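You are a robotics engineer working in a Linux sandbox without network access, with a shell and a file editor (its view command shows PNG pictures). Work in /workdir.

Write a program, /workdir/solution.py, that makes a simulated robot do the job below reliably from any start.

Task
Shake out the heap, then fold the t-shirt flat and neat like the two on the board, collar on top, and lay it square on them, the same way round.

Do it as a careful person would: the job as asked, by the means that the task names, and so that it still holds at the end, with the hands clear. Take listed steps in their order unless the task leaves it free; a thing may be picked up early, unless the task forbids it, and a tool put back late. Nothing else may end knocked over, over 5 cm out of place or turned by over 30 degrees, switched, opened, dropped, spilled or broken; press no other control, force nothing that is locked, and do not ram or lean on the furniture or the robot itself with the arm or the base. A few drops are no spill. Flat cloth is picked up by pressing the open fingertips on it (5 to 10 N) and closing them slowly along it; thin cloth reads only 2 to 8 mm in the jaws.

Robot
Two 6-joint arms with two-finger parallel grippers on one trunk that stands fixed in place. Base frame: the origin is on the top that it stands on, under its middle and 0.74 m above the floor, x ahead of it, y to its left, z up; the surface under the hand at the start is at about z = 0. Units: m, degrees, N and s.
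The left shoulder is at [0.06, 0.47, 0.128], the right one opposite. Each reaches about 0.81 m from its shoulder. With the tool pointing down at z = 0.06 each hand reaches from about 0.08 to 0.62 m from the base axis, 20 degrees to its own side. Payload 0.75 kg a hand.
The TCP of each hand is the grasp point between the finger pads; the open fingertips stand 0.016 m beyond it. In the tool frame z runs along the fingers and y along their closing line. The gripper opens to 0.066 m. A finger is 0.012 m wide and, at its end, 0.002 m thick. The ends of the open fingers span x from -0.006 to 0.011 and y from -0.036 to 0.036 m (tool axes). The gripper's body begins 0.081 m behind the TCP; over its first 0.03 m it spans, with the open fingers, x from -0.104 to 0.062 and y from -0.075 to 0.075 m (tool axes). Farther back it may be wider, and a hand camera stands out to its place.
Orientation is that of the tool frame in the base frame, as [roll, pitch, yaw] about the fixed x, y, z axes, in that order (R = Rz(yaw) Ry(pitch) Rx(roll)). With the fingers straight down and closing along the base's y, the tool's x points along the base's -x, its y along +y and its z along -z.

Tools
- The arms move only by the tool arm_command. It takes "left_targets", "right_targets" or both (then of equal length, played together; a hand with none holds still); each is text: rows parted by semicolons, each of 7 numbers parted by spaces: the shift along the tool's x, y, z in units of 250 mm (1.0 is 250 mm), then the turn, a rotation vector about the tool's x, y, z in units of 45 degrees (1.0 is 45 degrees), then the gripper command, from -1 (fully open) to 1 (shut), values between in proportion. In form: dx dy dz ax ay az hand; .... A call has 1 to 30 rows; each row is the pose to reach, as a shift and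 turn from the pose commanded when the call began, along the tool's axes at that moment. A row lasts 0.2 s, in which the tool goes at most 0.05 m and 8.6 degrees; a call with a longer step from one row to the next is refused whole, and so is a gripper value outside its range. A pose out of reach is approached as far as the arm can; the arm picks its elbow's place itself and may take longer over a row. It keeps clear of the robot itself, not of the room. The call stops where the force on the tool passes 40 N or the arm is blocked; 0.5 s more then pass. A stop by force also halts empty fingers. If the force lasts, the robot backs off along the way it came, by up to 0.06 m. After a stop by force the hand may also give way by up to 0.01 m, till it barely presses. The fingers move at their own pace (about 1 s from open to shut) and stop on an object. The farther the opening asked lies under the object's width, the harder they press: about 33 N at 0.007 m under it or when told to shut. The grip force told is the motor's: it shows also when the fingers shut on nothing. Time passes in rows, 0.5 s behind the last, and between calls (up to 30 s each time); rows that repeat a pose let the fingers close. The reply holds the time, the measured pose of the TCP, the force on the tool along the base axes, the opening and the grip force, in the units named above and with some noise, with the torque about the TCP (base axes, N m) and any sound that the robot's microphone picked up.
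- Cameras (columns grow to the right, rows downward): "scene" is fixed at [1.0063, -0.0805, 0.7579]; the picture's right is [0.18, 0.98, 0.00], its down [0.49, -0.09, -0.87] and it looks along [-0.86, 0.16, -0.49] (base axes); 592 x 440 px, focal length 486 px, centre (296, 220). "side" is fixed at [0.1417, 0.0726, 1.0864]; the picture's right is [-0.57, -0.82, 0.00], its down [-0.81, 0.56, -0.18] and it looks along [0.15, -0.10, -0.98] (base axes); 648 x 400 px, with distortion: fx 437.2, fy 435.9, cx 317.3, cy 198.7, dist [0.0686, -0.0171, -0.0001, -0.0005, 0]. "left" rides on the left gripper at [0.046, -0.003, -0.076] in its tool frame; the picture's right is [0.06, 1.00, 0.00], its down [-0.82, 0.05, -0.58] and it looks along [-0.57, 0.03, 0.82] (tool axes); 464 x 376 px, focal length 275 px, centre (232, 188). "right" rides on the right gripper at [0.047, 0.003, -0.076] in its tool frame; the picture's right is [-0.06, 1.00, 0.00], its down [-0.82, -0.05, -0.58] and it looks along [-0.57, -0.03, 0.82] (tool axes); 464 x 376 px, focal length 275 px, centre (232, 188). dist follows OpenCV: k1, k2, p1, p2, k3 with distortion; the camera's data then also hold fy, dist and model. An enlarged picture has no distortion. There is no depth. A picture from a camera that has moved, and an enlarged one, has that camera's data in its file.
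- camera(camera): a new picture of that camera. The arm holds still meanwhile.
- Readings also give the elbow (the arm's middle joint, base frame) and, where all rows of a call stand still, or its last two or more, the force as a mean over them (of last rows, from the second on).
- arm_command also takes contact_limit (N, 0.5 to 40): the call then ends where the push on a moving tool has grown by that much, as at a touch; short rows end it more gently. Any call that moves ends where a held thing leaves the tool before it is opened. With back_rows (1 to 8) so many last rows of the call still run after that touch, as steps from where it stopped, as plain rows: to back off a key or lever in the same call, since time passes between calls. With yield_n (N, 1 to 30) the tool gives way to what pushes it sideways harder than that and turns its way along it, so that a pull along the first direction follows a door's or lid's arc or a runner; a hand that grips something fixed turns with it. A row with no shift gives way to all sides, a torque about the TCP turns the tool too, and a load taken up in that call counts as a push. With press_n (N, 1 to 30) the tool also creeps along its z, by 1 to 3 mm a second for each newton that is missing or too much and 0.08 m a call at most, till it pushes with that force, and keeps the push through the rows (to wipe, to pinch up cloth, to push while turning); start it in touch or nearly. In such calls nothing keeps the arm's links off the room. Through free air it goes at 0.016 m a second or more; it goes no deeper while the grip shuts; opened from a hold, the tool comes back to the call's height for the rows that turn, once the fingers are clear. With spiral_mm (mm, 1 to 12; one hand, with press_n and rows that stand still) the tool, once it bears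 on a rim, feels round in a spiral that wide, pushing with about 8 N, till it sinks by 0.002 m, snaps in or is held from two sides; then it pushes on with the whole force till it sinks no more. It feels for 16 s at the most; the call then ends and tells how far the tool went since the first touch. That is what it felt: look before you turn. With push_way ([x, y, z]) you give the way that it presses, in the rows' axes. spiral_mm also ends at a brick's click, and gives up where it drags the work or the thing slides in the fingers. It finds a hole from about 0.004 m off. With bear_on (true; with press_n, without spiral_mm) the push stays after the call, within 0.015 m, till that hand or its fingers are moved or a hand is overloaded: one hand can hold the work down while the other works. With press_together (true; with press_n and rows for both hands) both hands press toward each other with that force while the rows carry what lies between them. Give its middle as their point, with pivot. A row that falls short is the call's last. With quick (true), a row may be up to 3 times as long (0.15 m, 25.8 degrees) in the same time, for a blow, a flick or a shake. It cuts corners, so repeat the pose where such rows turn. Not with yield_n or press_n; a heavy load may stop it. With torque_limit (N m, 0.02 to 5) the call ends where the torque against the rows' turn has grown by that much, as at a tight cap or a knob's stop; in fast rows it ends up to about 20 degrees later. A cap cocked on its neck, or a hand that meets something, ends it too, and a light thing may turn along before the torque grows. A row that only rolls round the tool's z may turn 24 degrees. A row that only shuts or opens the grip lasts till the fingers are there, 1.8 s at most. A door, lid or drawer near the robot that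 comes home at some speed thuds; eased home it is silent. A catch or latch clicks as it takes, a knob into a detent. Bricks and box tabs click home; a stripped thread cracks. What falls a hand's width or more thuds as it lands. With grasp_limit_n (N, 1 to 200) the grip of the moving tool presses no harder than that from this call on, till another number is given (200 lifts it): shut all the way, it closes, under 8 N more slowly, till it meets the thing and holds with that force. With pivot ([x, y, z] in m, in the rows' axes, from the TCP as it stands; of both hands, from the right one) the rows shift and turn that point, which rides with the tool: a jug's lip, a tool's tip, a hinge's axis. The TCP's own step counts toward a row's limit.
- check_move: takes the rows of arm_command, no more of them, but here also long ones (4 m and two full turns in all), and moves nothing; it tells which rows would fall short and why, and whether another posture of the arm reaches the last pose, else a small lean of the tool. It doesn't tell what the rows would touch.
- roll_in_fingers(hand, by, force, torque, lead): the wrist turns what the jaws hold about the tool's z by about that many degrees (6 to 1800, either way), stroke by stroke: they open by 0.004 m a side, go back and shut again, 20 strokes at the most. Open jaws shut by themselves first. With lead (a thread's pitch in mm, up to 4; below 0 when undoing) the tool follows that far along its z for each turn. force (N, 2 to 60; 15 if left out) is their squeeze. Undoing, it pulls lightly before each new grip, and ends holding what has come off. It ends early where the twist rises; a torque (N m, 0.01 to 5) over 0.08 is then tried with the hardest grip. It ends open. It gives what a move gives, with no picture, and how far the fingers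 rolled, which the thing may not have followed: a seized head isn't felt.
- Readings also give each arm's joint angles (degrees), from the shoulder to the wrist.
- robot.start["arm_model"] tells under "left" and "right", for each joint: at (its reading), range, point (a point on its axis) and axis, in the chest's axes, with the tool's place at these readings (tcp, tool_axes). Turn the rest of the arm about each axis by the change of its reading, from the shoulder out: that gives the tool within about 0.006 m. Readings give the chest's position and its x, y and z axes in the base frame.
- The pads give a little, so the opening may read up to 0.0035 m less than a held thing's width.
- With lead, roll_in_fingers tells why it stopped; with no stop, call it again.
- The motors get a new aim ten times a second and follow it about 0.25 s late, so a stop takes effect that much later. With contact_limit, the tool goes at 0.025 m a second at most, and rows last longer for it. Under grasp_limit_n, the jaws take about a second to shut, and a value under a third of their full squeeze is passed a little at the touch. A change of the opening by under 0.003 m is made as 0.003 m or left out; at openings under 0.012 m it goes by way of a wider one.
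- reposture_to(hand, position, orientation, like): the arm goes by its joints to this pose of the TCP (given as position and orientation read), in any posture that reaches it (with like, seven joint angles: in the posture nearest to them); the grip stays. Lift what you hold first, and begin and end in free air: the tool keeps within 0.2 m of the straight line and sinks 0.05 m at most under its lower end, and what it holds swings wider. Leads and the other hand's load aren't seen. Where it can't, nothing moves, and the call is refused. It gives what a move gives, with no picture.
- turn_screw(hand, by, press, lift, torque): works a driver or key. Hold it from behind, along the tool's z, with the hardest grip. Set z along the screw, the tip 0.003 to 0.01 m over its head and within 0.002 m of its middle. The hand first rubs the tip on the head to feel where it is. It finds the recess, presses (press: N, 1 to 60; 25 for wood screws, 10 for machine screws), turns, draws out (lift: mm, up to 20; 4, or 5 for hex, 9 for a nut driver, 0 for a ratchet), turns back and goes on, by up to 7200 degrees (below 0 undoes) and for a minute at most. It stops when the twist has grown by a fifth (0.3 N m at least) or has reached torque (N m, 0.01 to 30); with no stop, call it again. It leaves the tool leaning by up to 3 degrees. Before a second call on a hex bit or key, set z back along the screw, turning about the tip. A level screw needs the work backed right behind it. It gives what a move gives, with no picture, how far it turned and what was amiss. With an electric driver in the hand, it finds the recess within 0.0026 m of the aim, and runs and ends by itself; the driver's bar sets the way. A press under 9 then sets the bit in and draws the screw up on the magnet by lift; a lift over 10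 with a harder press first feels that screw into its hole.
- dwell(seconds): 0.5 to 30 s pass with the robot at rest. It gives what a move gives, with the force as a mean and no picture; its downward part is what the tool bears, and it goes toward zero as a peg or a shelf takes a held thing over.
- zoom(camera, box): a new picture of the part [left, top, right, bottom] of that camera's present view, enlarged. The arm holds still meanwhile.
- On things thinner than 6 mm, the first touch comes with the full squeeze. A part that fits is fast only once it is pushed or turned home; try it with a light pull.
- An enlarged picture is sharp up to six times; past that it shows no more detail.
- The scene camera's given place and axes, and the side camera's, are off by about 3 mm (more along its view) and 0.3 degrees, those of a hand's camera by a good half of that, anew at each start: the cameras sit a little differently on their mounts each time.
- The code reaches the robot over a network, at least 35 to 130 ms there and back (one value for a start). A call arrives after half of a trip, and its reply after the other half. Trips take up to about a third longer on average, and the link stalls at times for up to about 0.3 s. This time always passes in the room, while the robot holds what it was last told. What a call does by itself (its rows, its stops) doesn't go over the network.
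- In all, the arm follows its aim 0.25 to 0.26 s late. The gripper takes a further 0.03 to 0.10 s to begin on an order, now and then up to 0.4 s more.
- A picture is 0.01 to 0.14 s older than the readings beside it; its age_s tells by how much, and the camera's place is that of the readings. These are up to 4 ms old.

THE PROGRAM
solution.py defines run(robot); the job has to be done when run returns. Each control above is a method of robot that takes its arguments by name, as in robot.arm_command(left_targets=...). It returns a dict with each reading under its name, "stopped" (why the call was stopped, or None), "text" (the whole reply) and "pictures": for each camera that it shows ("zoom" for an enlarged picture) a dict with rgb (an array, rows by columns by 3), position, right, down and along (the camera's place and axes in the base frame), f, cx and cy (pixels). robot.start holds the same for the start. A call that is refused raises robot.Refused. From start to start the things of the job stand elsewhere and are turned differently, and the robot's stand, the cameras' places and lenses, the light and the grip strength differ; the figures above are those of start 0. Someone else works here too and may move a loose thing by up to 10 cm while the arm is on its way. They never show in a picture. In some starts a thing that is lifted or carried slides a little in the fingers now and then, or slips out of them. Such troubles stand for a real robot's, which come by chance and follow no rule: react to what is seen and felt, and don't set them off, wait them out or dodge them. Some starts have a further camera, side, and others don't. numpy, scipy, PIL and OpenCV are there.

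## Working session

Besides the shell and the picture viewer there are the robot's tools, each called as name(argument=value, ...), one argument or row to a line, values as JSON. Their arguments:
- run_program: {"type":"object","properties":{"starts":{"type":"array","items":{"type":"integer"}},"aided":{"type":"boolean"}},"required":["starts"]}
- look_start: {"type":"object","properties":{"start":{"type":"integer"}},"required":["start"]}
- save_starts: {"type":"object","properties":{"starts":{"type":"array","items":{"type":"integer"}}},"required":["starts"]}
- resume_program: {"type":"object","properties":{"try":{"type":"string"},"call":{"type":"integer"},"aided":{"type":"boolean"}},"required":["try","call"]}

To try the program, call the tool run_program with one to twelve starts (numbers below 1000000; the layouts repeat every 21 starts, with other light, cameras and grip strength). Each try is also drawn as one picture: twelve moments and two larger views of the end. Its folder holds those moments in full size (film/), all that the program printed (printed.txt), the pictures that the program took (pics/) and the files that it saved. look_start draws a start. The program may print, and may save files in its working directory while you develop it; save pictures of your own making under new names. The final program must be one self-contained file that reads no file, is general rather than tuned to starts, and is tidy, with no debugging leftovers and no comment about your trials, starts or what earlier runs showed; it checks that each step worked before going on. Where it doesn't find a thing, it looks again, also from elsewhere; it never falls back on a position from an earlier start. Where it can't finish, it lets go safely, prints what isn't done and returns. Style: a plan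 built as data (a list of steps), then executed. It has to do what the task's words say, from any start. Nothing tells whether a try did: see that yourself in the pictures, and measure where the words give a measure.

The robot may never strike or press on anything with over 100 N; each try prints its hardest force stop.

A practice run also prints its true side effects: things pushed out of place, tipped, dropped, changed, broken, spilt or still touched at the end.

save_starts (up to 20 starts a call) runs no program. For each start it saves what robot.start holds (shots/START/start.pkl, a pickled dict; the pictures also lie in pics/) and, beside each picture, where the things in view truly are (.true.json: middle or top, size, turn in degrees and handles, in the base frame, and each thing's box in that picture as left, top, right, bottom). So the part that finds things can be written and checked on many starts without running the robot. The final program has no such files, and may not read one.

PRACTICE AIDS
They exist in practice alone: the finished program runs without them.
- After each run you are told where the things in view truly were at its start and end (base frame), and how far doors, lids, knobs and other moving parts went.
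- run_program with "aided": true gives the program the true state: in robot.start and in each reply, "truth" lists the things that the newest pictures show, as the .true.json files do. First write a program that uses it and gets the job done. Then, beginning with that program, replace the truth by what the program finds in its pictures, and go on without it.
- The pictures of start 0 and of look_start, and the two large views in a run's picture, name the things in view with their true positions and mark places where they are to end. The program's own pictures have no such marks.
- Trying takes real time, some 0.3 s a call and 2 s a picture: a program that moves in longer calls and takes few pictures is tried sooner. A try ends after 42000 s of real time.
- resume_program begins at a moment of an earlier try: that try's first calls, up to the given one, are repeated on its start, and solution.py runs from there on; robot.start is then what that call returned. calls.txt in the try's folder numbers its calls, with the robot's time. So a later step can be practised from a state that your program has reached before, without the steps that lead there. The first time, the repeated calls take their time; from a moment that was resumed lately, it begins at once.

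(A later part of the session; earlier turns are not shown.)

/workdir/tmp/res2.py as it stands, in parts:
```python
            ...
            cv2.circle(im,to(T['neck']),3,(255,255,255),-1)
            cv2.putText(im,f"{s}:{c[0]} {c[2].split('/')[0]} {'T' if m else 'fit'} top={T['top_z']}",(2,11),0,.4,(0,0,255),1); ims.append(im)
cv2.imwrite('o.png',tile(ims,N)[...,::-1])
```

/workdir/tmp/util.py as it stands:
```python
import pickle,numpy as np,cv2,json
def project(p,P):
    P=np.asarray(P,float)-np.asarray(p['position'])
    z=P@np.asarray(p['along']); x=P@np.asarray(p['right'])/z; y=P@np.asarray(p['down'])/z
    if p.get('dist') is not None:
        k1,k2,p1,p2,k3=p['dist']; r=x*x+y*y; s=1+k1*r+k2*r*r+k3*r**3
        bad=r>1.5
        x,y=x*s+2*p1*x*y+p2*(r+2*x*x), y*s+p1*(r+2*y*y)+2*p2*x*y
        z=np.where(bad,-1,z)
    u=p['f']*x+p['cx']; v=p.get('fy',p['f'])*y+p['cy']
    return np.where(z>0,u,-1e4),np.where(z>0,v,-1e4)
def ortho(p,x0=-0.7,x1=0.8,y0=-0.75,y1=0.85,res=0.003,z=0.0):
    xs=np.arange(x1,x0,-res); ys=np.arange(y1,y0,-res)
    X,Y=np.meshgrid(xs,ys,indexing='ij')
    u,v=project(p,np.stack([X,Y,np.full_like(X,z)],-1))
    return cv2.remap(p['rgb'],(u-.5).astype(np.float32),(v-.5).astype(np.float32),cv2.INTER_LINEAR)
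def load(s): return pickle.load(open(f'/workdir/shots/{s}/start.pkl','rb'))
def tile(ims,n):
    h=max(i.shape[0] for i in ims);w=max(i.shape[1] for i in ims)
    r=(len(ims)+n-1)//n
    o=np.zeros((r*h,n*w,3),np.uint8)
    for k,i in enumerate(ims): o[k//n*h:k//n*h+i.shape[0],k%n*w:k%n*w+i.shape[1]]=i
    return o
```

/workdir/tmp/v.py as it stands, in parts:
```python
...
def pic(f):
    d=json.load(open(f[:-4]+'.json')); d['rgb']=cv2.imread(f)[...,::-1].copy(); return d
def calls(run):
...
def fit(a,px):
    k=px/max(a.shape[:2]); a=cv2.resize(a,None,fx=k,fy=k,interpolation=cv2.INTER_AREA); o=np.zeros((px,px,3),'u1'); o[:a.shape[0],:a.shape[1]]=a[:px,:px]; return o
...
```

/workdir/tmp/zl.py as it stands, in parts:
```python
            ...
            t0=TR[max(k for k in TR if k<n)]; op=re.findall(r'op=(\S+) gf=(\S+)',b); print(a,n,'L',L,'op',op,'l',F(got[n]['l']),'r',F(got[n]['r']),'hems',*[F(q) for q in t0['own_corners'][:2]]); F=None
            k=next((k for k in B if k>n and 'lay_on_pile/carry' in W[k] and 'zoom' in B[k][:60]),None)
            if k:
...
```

```bash
cd /workdir/tmp; sed -i "s/k=next((k for k in B if k>n and 'lay_on_pile\/carry' in W\[k\] and 'zoom' in B\[k\]\[:60\]),None)/k=next((k for k in B if k>n and k<n+4 and ' zoom ' in B[k][:60]),None)/" zl.py; python zl.py 018/{40,41,42,43,45,47,52,55} 016/{21,22,26,28,29,31,39} | sed 's/\. / /g; s/\.\]/]/g; s/  */ /g' | tr -d "'" | grep -A1 --no-group-separator '^0' | sed 's/^\(0[0-9/]* [0-9]*\).*/\1/' | paste - - | cut -c1-200;  grep -A12 '^\[162 ' ../runs/018_start42/log.txt | cut -c1-330
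```

```text
018/40 136	 hang op [0.0022, 0.0059] r [ 0 121 -8] hems [ -20 185 -268] [-10 127 -71] [ 43 99 -130] [ -45 119 -339] neck [ 22 199 -95]
018/41 145	 hang op [0.0038, 0.0036] r [ -0 147 -7] hems [ 17 139 -332] [-13 173 -84] [-20 96 -21] [ -5 94 -336] neck [-38 183 -75]
018/42 162	 hang op [0.0019, 0.0029] r [ 0 148 -2] hems [ 28 -7 -357] [ -63 -52 -230] [ 22 130 -145] [ -46 84 -354] neck [ -10 216 -113]
018/43 221	 hang op [0.0032, 0.0023] r [ 0 141 -6] hems [ 31 19 -308] [ 27 -84 -207] [ 43 58 -136] [ -10 66 -329] neck [ -6 182 -76]
018/45 128	 hang op [0.0018, 0.0028] r [ -0 141 -6] hems [ 56 -21 -367] [ -64 -61 -261] [ 35 102 -161] [ -67 98 -340] neck [ 6 195 -92]
018/47 239	 hang op [0.0022, 0.0034] r [ 0 123 -8] hems [ 54 131 -251] [ 1 129 -113] [ 25 82 -152] [ -30 107 -332] neck [ -4 220 -85]
018/52 160	 hang op [0.0016, 0.0026] r [ -0 148 -5] hems [ 35 157 -257] [ 11 154 -90] [ 42 85 -152] [ -15 105 -277] neck [-37 193 -77]
018/55 229	018/55 240
 hang op [0.0018, 0.0046] r [ -0 146 -6] hems [ -8 209 -244] [ 14 179 -67] [ 9 92 -132] [ -46 108 -334] neck [-21 216 -83]	016/21 193
 hang op [0.004, 0.003] r [ 0 153 -8] hems [ 63 157 -249] [ 2 167 -81] [ 18 137 -148] [ -52 79 -344] neck [ -2 230 -119]	016/22 218
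 hang op [0.0035, 0.0032] r [ -0 148 -8] hems [ 49 138 -270] [ -2 134 -64] [ 36 76 -110] [ -82 76 -361] neck [ -30 191 -116]	016/26 176
 hang op [0.004, 0.0036] r [ -0 156 -7] hems [ 53 141 -266] [ -6 151 -32] [ 9 159 -62] [ -82 110 -315] neck [ 16 229 -106]	016/28 134
 hang op [0.004, 0.0048] r [ -0 157 -9] hems [ 33 149 -290] [ -8 146 -47] [ 12 116 -126] [ -57 79 -360] neck [ -21 216 -127]	016/29 189
 hang op [0.0018, 0.0055] r [ 0 156 -6] hems [ 8 171 -290] [ 6 179 -29] [ 11 119 -148] [ -52 143 -318] neck [ 13 221 -92]	016/31 141
 hang op [0.0017, 0.0044] r [ 0 154 -12] hems [ 65 12 -317] [ -40 -70 -187] [ 34 163 -123] [ -81 111 -340] neck [ 12 118 -149]	016/39 140
 hang op [0.0022, 0.002] r [ 0 156 -5] hems [ 57 -79 -401] [ -39 -40 -219] [ 40 88 -99] [ -31 104 -389] neck [ 28 205 -155]	
[162 t=271.3 w=8228 cpu=0.12] arm_command lay_on_pile/pinch/play left_targets=7 right_targets=7 press_n=7
     l p=[0.2298, 0.0211, 0.0195] o=[-179.9, -9.6, 15.7] F=[0.6, -0.5, 8.1] op=0.0041 gf=4.7 q=[73, 32, 0, 84, -11, 64, -86]
     r p=[0.3713, -0.0079, 0.0203] o=[179.4, 0.3, 166.2] F=[1.4, 2.9, 8.8] op=0.006 gf=4.1 q=[56, 48, 0, 55, 0, 77, 70]
     TEXT left joints allow a turn about the tool's z of: [90.0, -260.0] | right joints allow a turn about the tool's z of: [100.0, -240.0]
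     TRUTH {"own_corners": [[0.455, 0.219, 0.002], [0.368, -0.062, 0.002], [0.338, -0.085, 0.001], [0.404, 0.153, 0.032]], "neck": [0.458, 0.079, 0.004], "top_z": 0.046, "lies_open": 0.4}
     l aim=[0.222, 0.017, 0.01] [1.0, -9.0, 94.0] got=[0.232, 0.022, 0.004] [1.0, -10.0, 95.0]
     r aim=[0.372, -0.01, 0.01] [0.0, 0.0, 70.0] got=[0.371, -0.008, 0.004] [1.0, 0.0, 70.0]
[163 t=275.6 w=8415 cpu=0.15] arm_command lay_on_pile/carry/play left_targets=18 right_targets=18 quick=True
     l p=[-0.0684, 0.1148, 0.4672] o=[139.7, 36.6, 15.8] F=[2.7, 3.4, -6.3] op=0.0019 gf=33.0 q=[110, -18, 0, 76, -1, 70, -40]
     r p=[0.0747, 0.0955, 0.4616] o=[113.3, 1.3, 179.2] F=[-1.1, -8.1, -6.7] op=0.0029 gf=33.4 q=[88, 10, 0, 55, 0, 48, 88]
     TEXT left joints allow a turn about the tool's z of: [130.0, -210.0] | right joints allow a turn about the tool's z of: [80.0, -260.0]
     TRUTH {"own_corners": [[-0.079, 0.07, 0.1], [-0.129, 0.162, 0.227], [0.058, 0.087, 0.311], [0.009, 0.149, 0.102]], "neck": [0.141, 0.125, 0.344], "top_z": 0.468, "lies_open": 0.13}
     l aim=[-0.073, 0.105, 0.47] [54.0, 0.0, 41.0] got=[-0.073, 0.103, 0.457] [52.0, -0.0, 41.0]
```

```bash
cd /workdir/tmp; for s in 40 55 41; do python - $s <<'EOF'
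import sys,re
L=open(f'/workdir/runs/018_start{sys.argv[1]}/log.txt').read().splitlines(); w=t=0; o=[]; last=None
for l in L+['== end']:
    m=re.match(r'\[(\d+) t=([\d.]+) w=(\d+)',l)
    if m: t,w=float(m[2]),int(m[3])
    if l.startswith('=='):
        if last: o.append(f'{last[0]} {t-last[1]:.0f}s/{(w-last[2])/60:.0f}m')
        last=(l[3:].split(' t=')[0][:12],t,w)
print(sys.argv[1],' | '.join(o))
EOF
done; python - <<'EOF'
from v import *
ims=[]
for s,lo in((40,150),(55,254),(52,175),(42,176),(41,160),(45,142)):
    C=calls(f'018_start{s}')
    for cam in('zscene','left'):
        c=next(c for c in C if c[0]>=lo and c[1]==cam); im=fit(pic(c[4])['rgb'],380)[:310]; im=(255*(im/255.)**.8).astype('u1').copy(); cv2.putText(im,f'{s}:{c[0]}',(2,12),0,.45,(0,255,255),1); ims.append(im)
cv2.imwrite('o.png',tile(ims,4)[...,::-1])
EOF
```

```text
40 look the tab 1s/0m | make room 0s/0m | shake out th 6s/0m | shake out th 32s/23m | spread the s 89s/64m | fold the shi 19s/13m | check the cr 4s/2m | fetch the bo 62s/4m | fold the sid 39s/27m | check the sh 5s/1m | put the boar 67s/30m
55 look the tab 1s/0m | make room 0s/0m | shake out th 4s/1m | shake out th 36s/28m | spread the s 146s/88m | fold the shi 3s/0m | fold the shi 6s/0m | fold the shi 6s/0m | fold the shi 6s/0m | fold the shi 6s/0m | fold the shi 22s/11m | check the cr 3s/1m | fetch the bo 83s/6m | fold the sid 13s/6m | fold the sid 48s/25m | check the sh 5s/0m | put the boar 49s/21m
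41 look the tab 1s/0m | make room 0s/0m | shake out th 6s/0m | shake out th 32s/20m | spread the s 36s/20m | fold the shi 8s/4m | fold the shi 14s/8m | fold the shi 22s/17m | check the cr 3s/1m | fetch the bo 71s/5m | fold the sid 44s/30m | check the sh 5s/1m | put the boar 116s/56m
```

View /workdir/tmp/o.png

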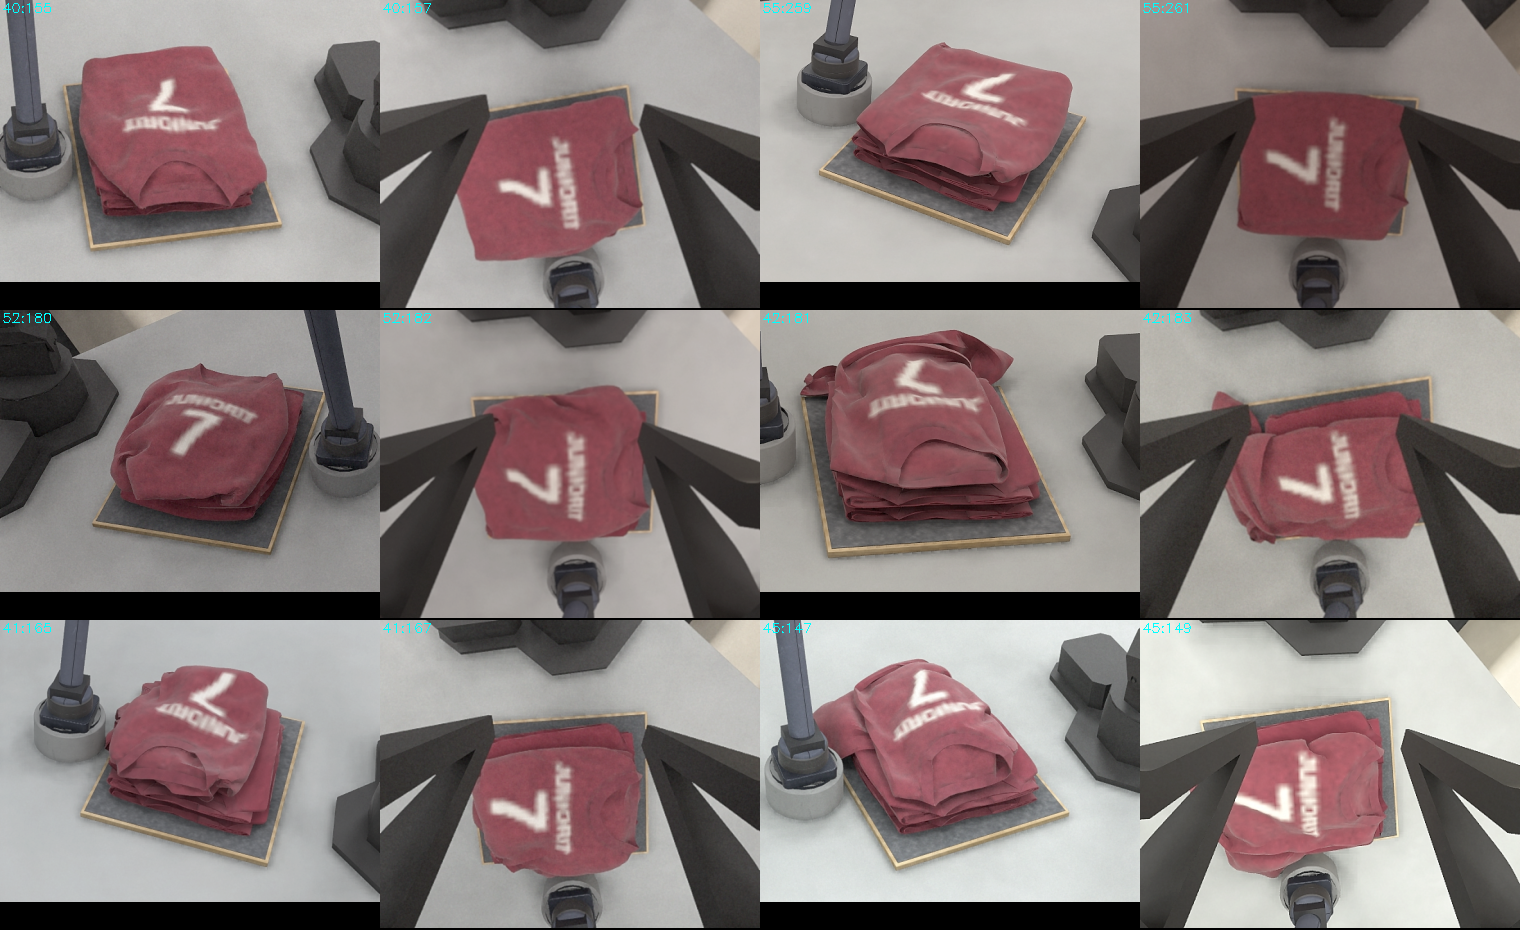

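```bash
cd /workdir; ls; wc -l src/*
```

```text
dev
hist
pics
runs
shots
sim
solution.py
src
src_v1
src_v3
src_v4
src_v5
start0
tmp
  162 src/a_base.py
  219 src/b_arms.py
  150 src/c_eyes.py
  111 src/d_shape.py
  224 src/e_hands.py
  221 src/f_board.py
  330 src/g_job.py
 1417 total
```

```bash
cd /workdir; cat src/a_base.py src/b_arms.py
```

```text
"""Shake out a heaped T-shirt, fold it and lay it on the pile of folded ones.

Lengths are in metres and angles in degrees, in the robot's base frame. A place on the shirt
is given as (s, t) from its middle: t runs toward the collar, s to the right of that, seen from above.
"""
import contextlib
import functools
import itertools

import cv2
import numpy as np
from scipy import ndimage, optimize
from scipy.spatial.transform import Rotation

# The robot.
HANDS = ('left', 'right')
SHOULDER = {'left': np.array([0.06, 0.47, 0.128]), 'right': np.array([0.06, -0.47, 0.128])}
UPPER_ARM, FOREARM, HAND, FINGERTIP = 0.3058, 0.3, 0.2, 0.016
JAWS, EMPTY_JAWS, ROW_TIME = 0.066, 0.0004, 0.2
CLUTTER = 0.095  # nothing on the table stands higher
MAST = [((0, 0, 0), (0, 0, 0.05), 0.05), ((0, 0, 0.08), (-0.16, 0, 0.58), 0.032), ((-0.135, -0.04, 0.67), (-0.135, 0, 0.67), 0.075)]
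HAND_BALLS = np.array([(0, -0.018, -0.01, 0.012), (0, 0.018, -0.01, 0.012), (0, -0.035, -0.056, 0.02), (0, 0.035, -0.056, 0.02),
                       (0, -0.05, -0.115, 0.028), (0, 0.05, -0.115, 0.028), (-0.077, 0, -0.115, 0.03), (0.04, 0, -0.11, 0.024),
                       (0, 0, -0.165, 0.04), (0, 0, -0.216, 0.035)])

# The shirt: half of its body, one sleeve, and the folded ones on the pile.
SIDE, HEM, COLLAR = 0.168, -0.24, 0.22
PRINT, PRINT_AREA = 0.033, 0.0037  # the print on its front begins at that t
BODY = np.array([(0, HEM), (SIDE, HEM), (SIDE, 0.185), (0.054, COLLAR), (0, 0.2)])
SLEEVE = np.array([(SIDE, 0.06), (0.212, 0.035), (0.265, 0.135), (SIDE, 0.185)])
FOLDED, BOARD, PILE_TOP, THICKNESS = np.array([0.215, 0.244]), np.array([0.24, 0.29]), 0.05, 0.025
INSET, PINCH = 0.02, 0.036  # an edge is pinched this far inside, from this opening
CROSS_FOLD, SIDE_FOLD = (HEM + COLLAR) / 2, 0.094  # the lines by which it is lifted to be folded
FOLD_GRIPS = np.array([0.022, 0.17])  # a side fold is held that far from the cross fold
SIDE_GRIPS = np.array([(0.154, -0.226), (0.15, 0.168)])  # by the hem and by the shoulder
HEM_HOLD, SIDE_HOLD = 0.297, 0.378  # hands that far apart keep the hem or a side taut

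# The map of the table: rows run along x, columns along y.
CELL, ORIGIN, CELLS = 0.0025, np.array([-0.58, -0.52]), 480
GRID = ORIGIN + CELL * np.stack(np.mgrid[:CELLS, :CELLS], -1)


class Trouble(Exception):
    """A step did not work as planned."""


class Miss(Trouble):
    """A step did not get hold of the shirt, and can simply be begun again."""


class Slip(Trouble):
    """The cloth has left a hand."""


def require(condition, complaint):
    if not condition:
        raise Trouble(complaint)


def unit(v):
    return np.asarray(v, float) / (np.linalg.norm(v, axis=-1, keepdims=True) + 1e-12)


def heading(angle):
    return np.stack([np.cos(np.radians(angle)), np.sin(np.radians(angle))], -1)


def bearing(v):
    v = np.asarray(v)
    return np.degrees(np.arctan2(v[..., 1], v[..., 0]))


def wrap(angle, period=360):
    return (angle + period / 2) % period - period / 2


def distance(a, b):
    return np.linalg.norm(np.asarray(a) - b, axis=-1)


def raised(xy, z):
    xy = np.asarray(xy, float)
    return np.concatenate([xy, np.zeros_like(xy[..., :1]) + np.asarray(z)[..., None]], -1)


def from_segment(points, a, b):
    a, along = np.asarray(a, float), np.subtract(b, a)
    share = np.clip((points - a) @ along / (along @ along + 1e-12), 0, 1)
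    return distance(points, a + share[..., None] * along)


def lookup(field, xy):
    cell = np.clip(np.rint((np.asarray(xy)[..., :2] - ORIGIN) / CELL).astype(int), 0, CELLS - 1)
    return field[cell[..., 0], cell[..., 1]]


def painted(polygon):
    cells = np.rint((np.asarray(polygon)[:, ::-1] - ORIGIN[::-1]) / CELL * 16).astype(np.int32)
    return cv2.fillPoly(np.zeros((CELLS, CELLS), np.uint8), [cells], 1, shift=4) > 0


def depth_in(mask):
    """Distance from the mask's border: positive inside, negative outside."""
    inside, outside = (cv2.distanceTransform(m.astype(np.uint8), cv2.DIST_L2, 5) for m in (mask, ~mask))
    return np.clip(np.where(mask, inside - 0.5, 0.5 - outside) * CELL, -9, 9)


def grown(mask, by):
    return depth_in(mask) > -by


def largest(mask, weight=None):
    labels, count = ndimage.label(mask)
    if not count:
        return mask
    return labels == 1 + np.argmax(ndimage.sum(mask if weight is None else weight, labels, range(1, count + 1)))


def hull(mask):
    return painted(cv2.convexHull(GRID[mask].astype(np.float32))[:, 0]) if mask.any() else mask


def area(mask):
    return mask.sum() * CELL ** 2


class Frame:
    """Places (s, t) on the table: t runs from the origin in the direction of the angle, s to the right of it."""

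    def __init__(self, origin, angle):
        self.origin, self.angle = np.array(origin, float), angle
        self.axes = heading(np.array([angle - 90, angle]))

    def place(self, local):
        return self.origin + np.asarray(local) @ self.axes

    def local(self, place):
        return (np.asarray(place) - self.origin) @ self.axes.T


BAY = Frame((0.015, 0.18), -5)  # beside the mast, where both hands reach the pile


def lattice(half_s, half_t, step):
    s, t = (np.linspace(-half, half, 2 * int(round(half / step)) + 1) for half in (half_s, half_t))
    return np.stack(np.meshgrid(s, t), -1).reshape(-1, 2)


def corners(frame, size):
    return frame.place(np.array([(-1, -1), (1, -1), (1, 1), (-1, 1)]) * size / 2)


def best_frame(rate, middle, angles, reach, step):
    """The best of the frames near a place, and its rating. rate is given a map from local places to rows of places."""
    origins, best = middle + lattice(reach, reach, step), (-np.inf, None)
    for angle in angles:
        ratings = rate(lambda local: origins[:, None] + Frame((0, 0), angle).place(np.reshape(local, (-1, 2))))
        if ratings.max() > best[0]:
            best = ratings.max(), Frame(origins[ratings.argmax()], angle)
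    return best[1], best[0]


# Poses. A pose is the place of the fingertips, three angles and the opening of the jaws. The tilt leans
# the fingers away from their shoulder, the lean sideways, and the roll turns the hand about them.
X, Y, Z, TILT, LEAN, ROLL, OPENING = range(7)


def pose(place, tilt=0, lean=0, roll=0, opening=0):
    return np.array([*place, tilt, lean, roll, opening], float)


def changed(old, xy=None, z=None, tilt=None, lean=None, roll=None, opening=None):
    new = old.copy()
    for part, value in zip((np.s_[:2], Z, TILT, LEAN, ROLL, OPENING), (xy, z, tilt, lean, roll, opening)):
        if value is not None:
            new[..., part] = value
    return new


def other(hand):
    return HANDS[hand == 'left']


def azimuth(hand, place):
    return bearing(np.asarray(place)[..., :2] - SHOULDER[hand][:2])


def tool_axes(hand, poses):
    angles = np.column_stack([azimuth(hand, poses), 180 - poses[:, TILT], poses[:, LEAN]])
    roll = Rotation.from_euler('z', poses[:, ROLL, None], degrees=True)
    return (Rotation.from_euler('ZYX', angles, degrees=True) * roll).as_matrix()


def poses_from(hand, tip, axes, opening):
    """The poses with the fingertips at one place and the given stack of tool axes."""
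    own = Rotation.from_euler('z', -azimuth(hand, tip), degrees=True) * Rotation.from_matrix(axes)
    return np.array([pose(tip, wrap(180 - a), b, c, opening) for a, b, c in own.as_euler('YXZ', degrees=True)])


def skeleton(hand, poses):
    """Tool axes, wrist and elbow for each pose, and whether the joints allow it."""
    axes = tool_axes(hand, poses)
    wrist = poses[:, :3] - (HAND + FINGERTIP) * axes[:, :, 2]
    arm = wrist - SHOULDER[hand]
    span = np.linalg.norm(arm, axis=1)
    out = np.linalg.norm(arm[:, :2], axis=1)
    upper = np.arctan2(out, arm[:, 2]) - np.arccos(np.clip((UPPER_ARM ** 2 + span ** 2 - FOREARM ** 2) / (2 * UPPER_ARM * span), -1, 1))
    elbow = SHOULDER[hand] + UPPER_ARM * raised(unit(arm[:, :2]) * np.sin(upper)[:, None], np.cos(upper))
    forearm, hinge = unit(wrist - elbow), unit(np.cross((0, 0, 1), arm))
    along, under, aside = ((way * axes[:, :, 2]).sum(1) for way in (forearm, np.cross(hinge, forearm), hinge))
    bend, twist = np.degrees([np.arccos(along.clip(-1, 1)), abs(np.arctan2(aside, under))])
    ahead = (arm[:, :2] * heading(azimuth(hand, poses))).sum(1)
    allowed = (span < 0.598) & (span > 0.13) & (ahead > 0.08) & (abs(np.degrees(upper) + 5) < 82) & (bend > 9) & (bend < 121)
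    return axes, wrist, elbow, allowed & (twist < 70) & (abs(poses[:, ROLL]) + twist < 165)


def balls(hand, poses):
    """The hand and its arm as balls: their centres for each pose, and their radii."""
    axes, wrist, elbow, _ = skeleton(hand, poses)
    centres = poses[:, None, :3] + np.einsum('nij,kj->nki', axes, HAND_BALLS[:, :3])
    links = [a + (b - a) * share for a, b in ((wrist, elbow), (elbow, SHOULDER[hand])) for share in np.arange(1, 7) / 6]
    return np.concatenate([centres, np.stack(links, 1)], 1), np.r_[HAND_BALLS[:, 3], [0.033] * len(links)]


def clearance(hand, poses, room):
    """The gap that each pose leaves to the robot and to the room: maps of the distance from things, with their heights."""
    centres, radii = balls(hand, poses)
    gaps = [from_segment(centres, a, b) - radii - radius for a, b, radius in MAST]
    centres, radii = centres[:, :len(HAND_BALLS)], HAND_BALLS[:, 3]
    for shoulder in SHOULDER.values():
        gaps.append(from_segment(centres, shoulder * [1, 1, -1], shoulder) - radii - 0.075)
        gaps.append(np.maximum(distance(centres[..., :2], shoulder[:2]) - 0.115, centres[..., 2] - 0.035) - radii)
    gaps += [np.maximum(lookup(field, centres), centres[..., 2] - height) - radii for field, height in room]
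    gaps.append((centres[..., 2] - radii)[:, 2:])
    _, wrist, _, allowed = skeleton(hand, poses)
    return np.where(allowed, np.minimum(np.concatenate(gaps, 1).min(1), 0.592 - distance(wrist, SHOULDER[hand])), -1)


def gap_between(poses):
    """The gap between the two arms, for each pair of their poses."""
    (a, radii), (b, _) = (balls(hand, poses[hand]) for hand in HANDS)
    squares = (a * a).sum(2)[:, :, None] + (b * b).sum(2)[:, None] - 2 * a @ b.transpose(0, 2, 1)
    return (np.sqrt(abs(squares)) - radii[:, None] - radii).min((1, 2))


def leg(poses, speed=0.25, swing=False, rows=1):
    """A stretch of a move: a pose for each moving hand, reached on a line or by a swing round its shoulder."""
    return dict(poses=poses, speed=speed, swing=swing, rows=rows)


SHARES = np.linspace(0, 1, 21)
SHIFTS = np.array([pose((0, 0, 0), tilt, lean) for tilt in range(-56, 81, 8) for lean in range(-36, 37, 12)])


def between(hand, start, end, swing):
    """Poses from start to end that bend round the mast. In a wide swing the arm draws in first, to pass the other arm."""
    poses = changed(start + (end - start) * SHARES[:, None], opening=end[OPENING])
    centre, angles = SHOULDER[hand][:2], azimuth(hand, [start, end])
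    if swing and np.ptp(angles) > 15:
        first, last = distance([start[:2], end[:2]], centre)
        radii = np.interp(SHARES, (0, 0.35, 0.65, 1), (first, min(first, 0.32), min(last, 0.32), last))
        poses[:, :2] = centre + heading(np.interp(SHARES, (0.2, 0.8), angles)) * radii[:, None]
    aside = poses[:, :2] - np.column_stack([np.interp(poses[:, Z], (0.08, 0.58), (0, MAST[1][1][0])), 0 * SHARES])
    gaps = distance(aside, 0)
    poses[:, :2] += unit(aside) * np.maximum(min(gaps[0], gaps[-1], 0.14) - gaps, 0)[:, None]
    return poses


def eased(hand, poses, rivals, room, margin):
    """The poses, tilted and leant as little and as smoothly as it takes to keep in reach and clear of the other arm's."""
    def gaps(own, others):
        return np.minimum(clearance(hand, own, room), gap_between({hand: own, other(hand): others}) - 0.008)

    plain = gaps(poses, rivals)
    short, possible = distance(poses[0, :3], poses[-1, :3]) < 0.05, clearance(hand, poses[-1:], [])[0] > margin - 0.014
    ends_well = possible and (short or plain[-1] > -0.01)
    if ends_well and (short or plain.min() >= min(plain[0], plain[-1], margin) - 0.002):
        return poses
    trials = poses[1:, None] + SHIFTS
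    trials[abs(trials[..., LEAN]) < 6, LEAN] = 0
    lack = np.clip(margin + 0.003 - gaps(trials.reshape(-1, 7), np.repeat(rivals[1:], len(SHIFTS), 0)), 0, 0.06)
    costs = 2000 * lack.reshape(len(trials), -1) + distance(SHIFTS, 0) / 50
    if ends_well:
        trials[-1], costs[-1] = poses[-1], 1000 * distance(SHIFTS, 0)
    changes = (distance(SHIFTS[:, None], SHIFTS) / 12) ** 2
    totals, onward = [changes[distance(SHIFTS, 0).argmin()] + costs[0]], 0
    for cost in costs[1:]:
        totals.append((totals[-1] + changes).min(1) + cost)
    for i in reversed(range(len(costs))):
        best = np.argmin(totals[i] + onward)
        poses[i + 1], onward = trials[i, best], changes[best]
    return poses


def path(start, legs, room, margin):
    """The poses of each hand, row by row, from the start poses on, and the number of the leg that each row belongs to."""
    rows, numbers = {hand: start[hand][None] for hand in HANDS}, [0]
    for number, stretch in enumerate(legs):
        fine = {hand: between(hand, rows[hand][-1], stretch['poses'].get(hand, rows[hand][-1]), stretch['swing']) for hand in HANDS}
        step, turn = min(stretch['speed'] * ROW_TIME, 0.14), np.clip(stretch['speed'] * 50, 7.5, 22)
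        effort = 1e-6
        for hand in stretch['poses']:
            poses = fine[hand] = eased(hand, fine[hand], fine[other(hand)], room, margin)
            turns = Rotation.from_matrix(tool_axes(hand, poses))
            effort = np.maximum(effort, distance(poses[1:, :3], poses[:-1, :3]) / step)
            effort = np.maximum(effort, np.degrees((turns[1:] * turns[:-1].inv()).magnitude()) / turn)
        effort = np.r_[0, effort.cumsum()]
        count = max(stretch['rows'], int(np.ceil(effort[-1] - 0.02)))
        marks = np.arange(1, count + 1) / count * effort[-1]
        for hand in HANDS:
            rows[hand] = np.vstack([rows[hand], np.column_stack([np.interp(marks, effort, part) for part in fine[hand].T])])
        numbers += [number] * count
    return rows, numbers


class Arms:
    """Moves the hands along legs and keeps track of what they were told and where they are."""

    def __init__(self, robot):
        self.robot, self.reading, self.room = robot, robot.start, []
        self.aim = {hand: self.measured(hand) for hand in HANDS}
        for hand in HANDS:
            self.aim[hand][OPENING] = JAWS if self.aim[hand][OPENING] > 0.02 else 0

    def measured(self, hand):
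        axes = Rotation.from_euler('xyz', self.reading[hand + '_orientation'], degrees=True).as_matrix()
        tip = self.reading[hand + '_position'] + FINGERTIP * axes[:, 2]
        return poses_from(hand, tip, axes[None], self.reading[hand + '_opening'])[0]

    def holds(self, hand):
        return self.aim[hand][OPENING] == 0 and self.reading[hand + '_opening'] > EMPTY_JAWS

    def move(self, *legs, **options):
        """Play the legs. Where an arm falls short, go on from there with a wider berth."""
        for margin in (0.012, 0.03, 0.045):
            rows, numbers = path(self.aim, legs, self.room, margin)
            rows = {hand: rows[hand] for hand in HANDS if any(hand in stretch['poses'] for stretch in legs)}
            done = self.play(rows, options)
            if done == len(numbers) - 1:
                return
            off = sum(distance(poses[done:, :3], self.aim[hand][:3]) for hand, poses in rows.items())
            legs = legs[numbers[min(done + off.argmin() + 1, len(numbers) - 1)]:]
        raise Trouble('a move fell short')

    def play(self, rows, options):
        """Send the rows in as few calls as may be. Tells how many were surely reached."""
        turns = [Rotation.from_matrix(tool_axes(hand, poses)) for hand, poses in rows.items()]
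        first, total = 0, len(turns[0]) - 1
        while first < total:
            last = min(first + 30, total)
            while any((turn[first:last + 1] * turn[first].inv()).magnitude().max() > 2.9 for turn in turns):
                last -= 1
            if not self.send({hand: poses[first:last + 1] for hand, poses in rows.items()}, options):
                break
            first = last
        return first

    def send(self, rows, options):
        targets, quick = {}, False
        for hand, poses in rows.items():
            axes = tool_axes(hand, poses)
            shifts = (poses[:, :3] - FINGERTIP * axes[:, :, 2] - poses[0, :3] + FINGERTIP * axes[0, :, 2]) @ axes[0]
            turns = Rotation.from_matrix(axes[0].T @ axes)
            quick |= distance(shifts[1:], shifts[:-1]).max() > 0.0495 or (turns[1:] * turns[:-1].inv()).magnitude().max() > 0.148
            table = np.column_stack([shifts / 0.25, turns.as_rotvec() * 4 / np.pi, 1 - 2 * poses[:, OPENING] / JAWS])[1:]
            targets[hand + '_targets'] = '; '.join(' '.join(f'{value:.5f}' for value in row) for row in table)
        try:
            self.reading = self.robot.arm_command(**targets, **options, **({'quick': True} if quick else {}))
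        except self.robot.Refused as refusal:
            raise Trouble(f'a move was refused: {refusal}')
        stopped, pressed = self.reading['stopped'], 'press_n' in options
        lag = max(distance(self.measured(hand)[:3], poses[-1, :3]) for hand, poses in rows.items())
        short = lag > (0.02 if 'out of reach' in self.reading['text'] else 0.08) and not pressed
        for hand, poses in rows.items():
            self.aim[hand] = poses[-1].copy()
            if stopped or short or pressed:
                self.aim[hand][:OPENING] = self.measured(hand)[:OPENING]
            if stopped or short:
                self.aim[hand][OPENING] = poses[np.argmin(distance(poses[:, :3], self.aim[hand][:3])), OPENING]
        require(not stopped, f'a move was stopped: {stopped}')
        return not short
```

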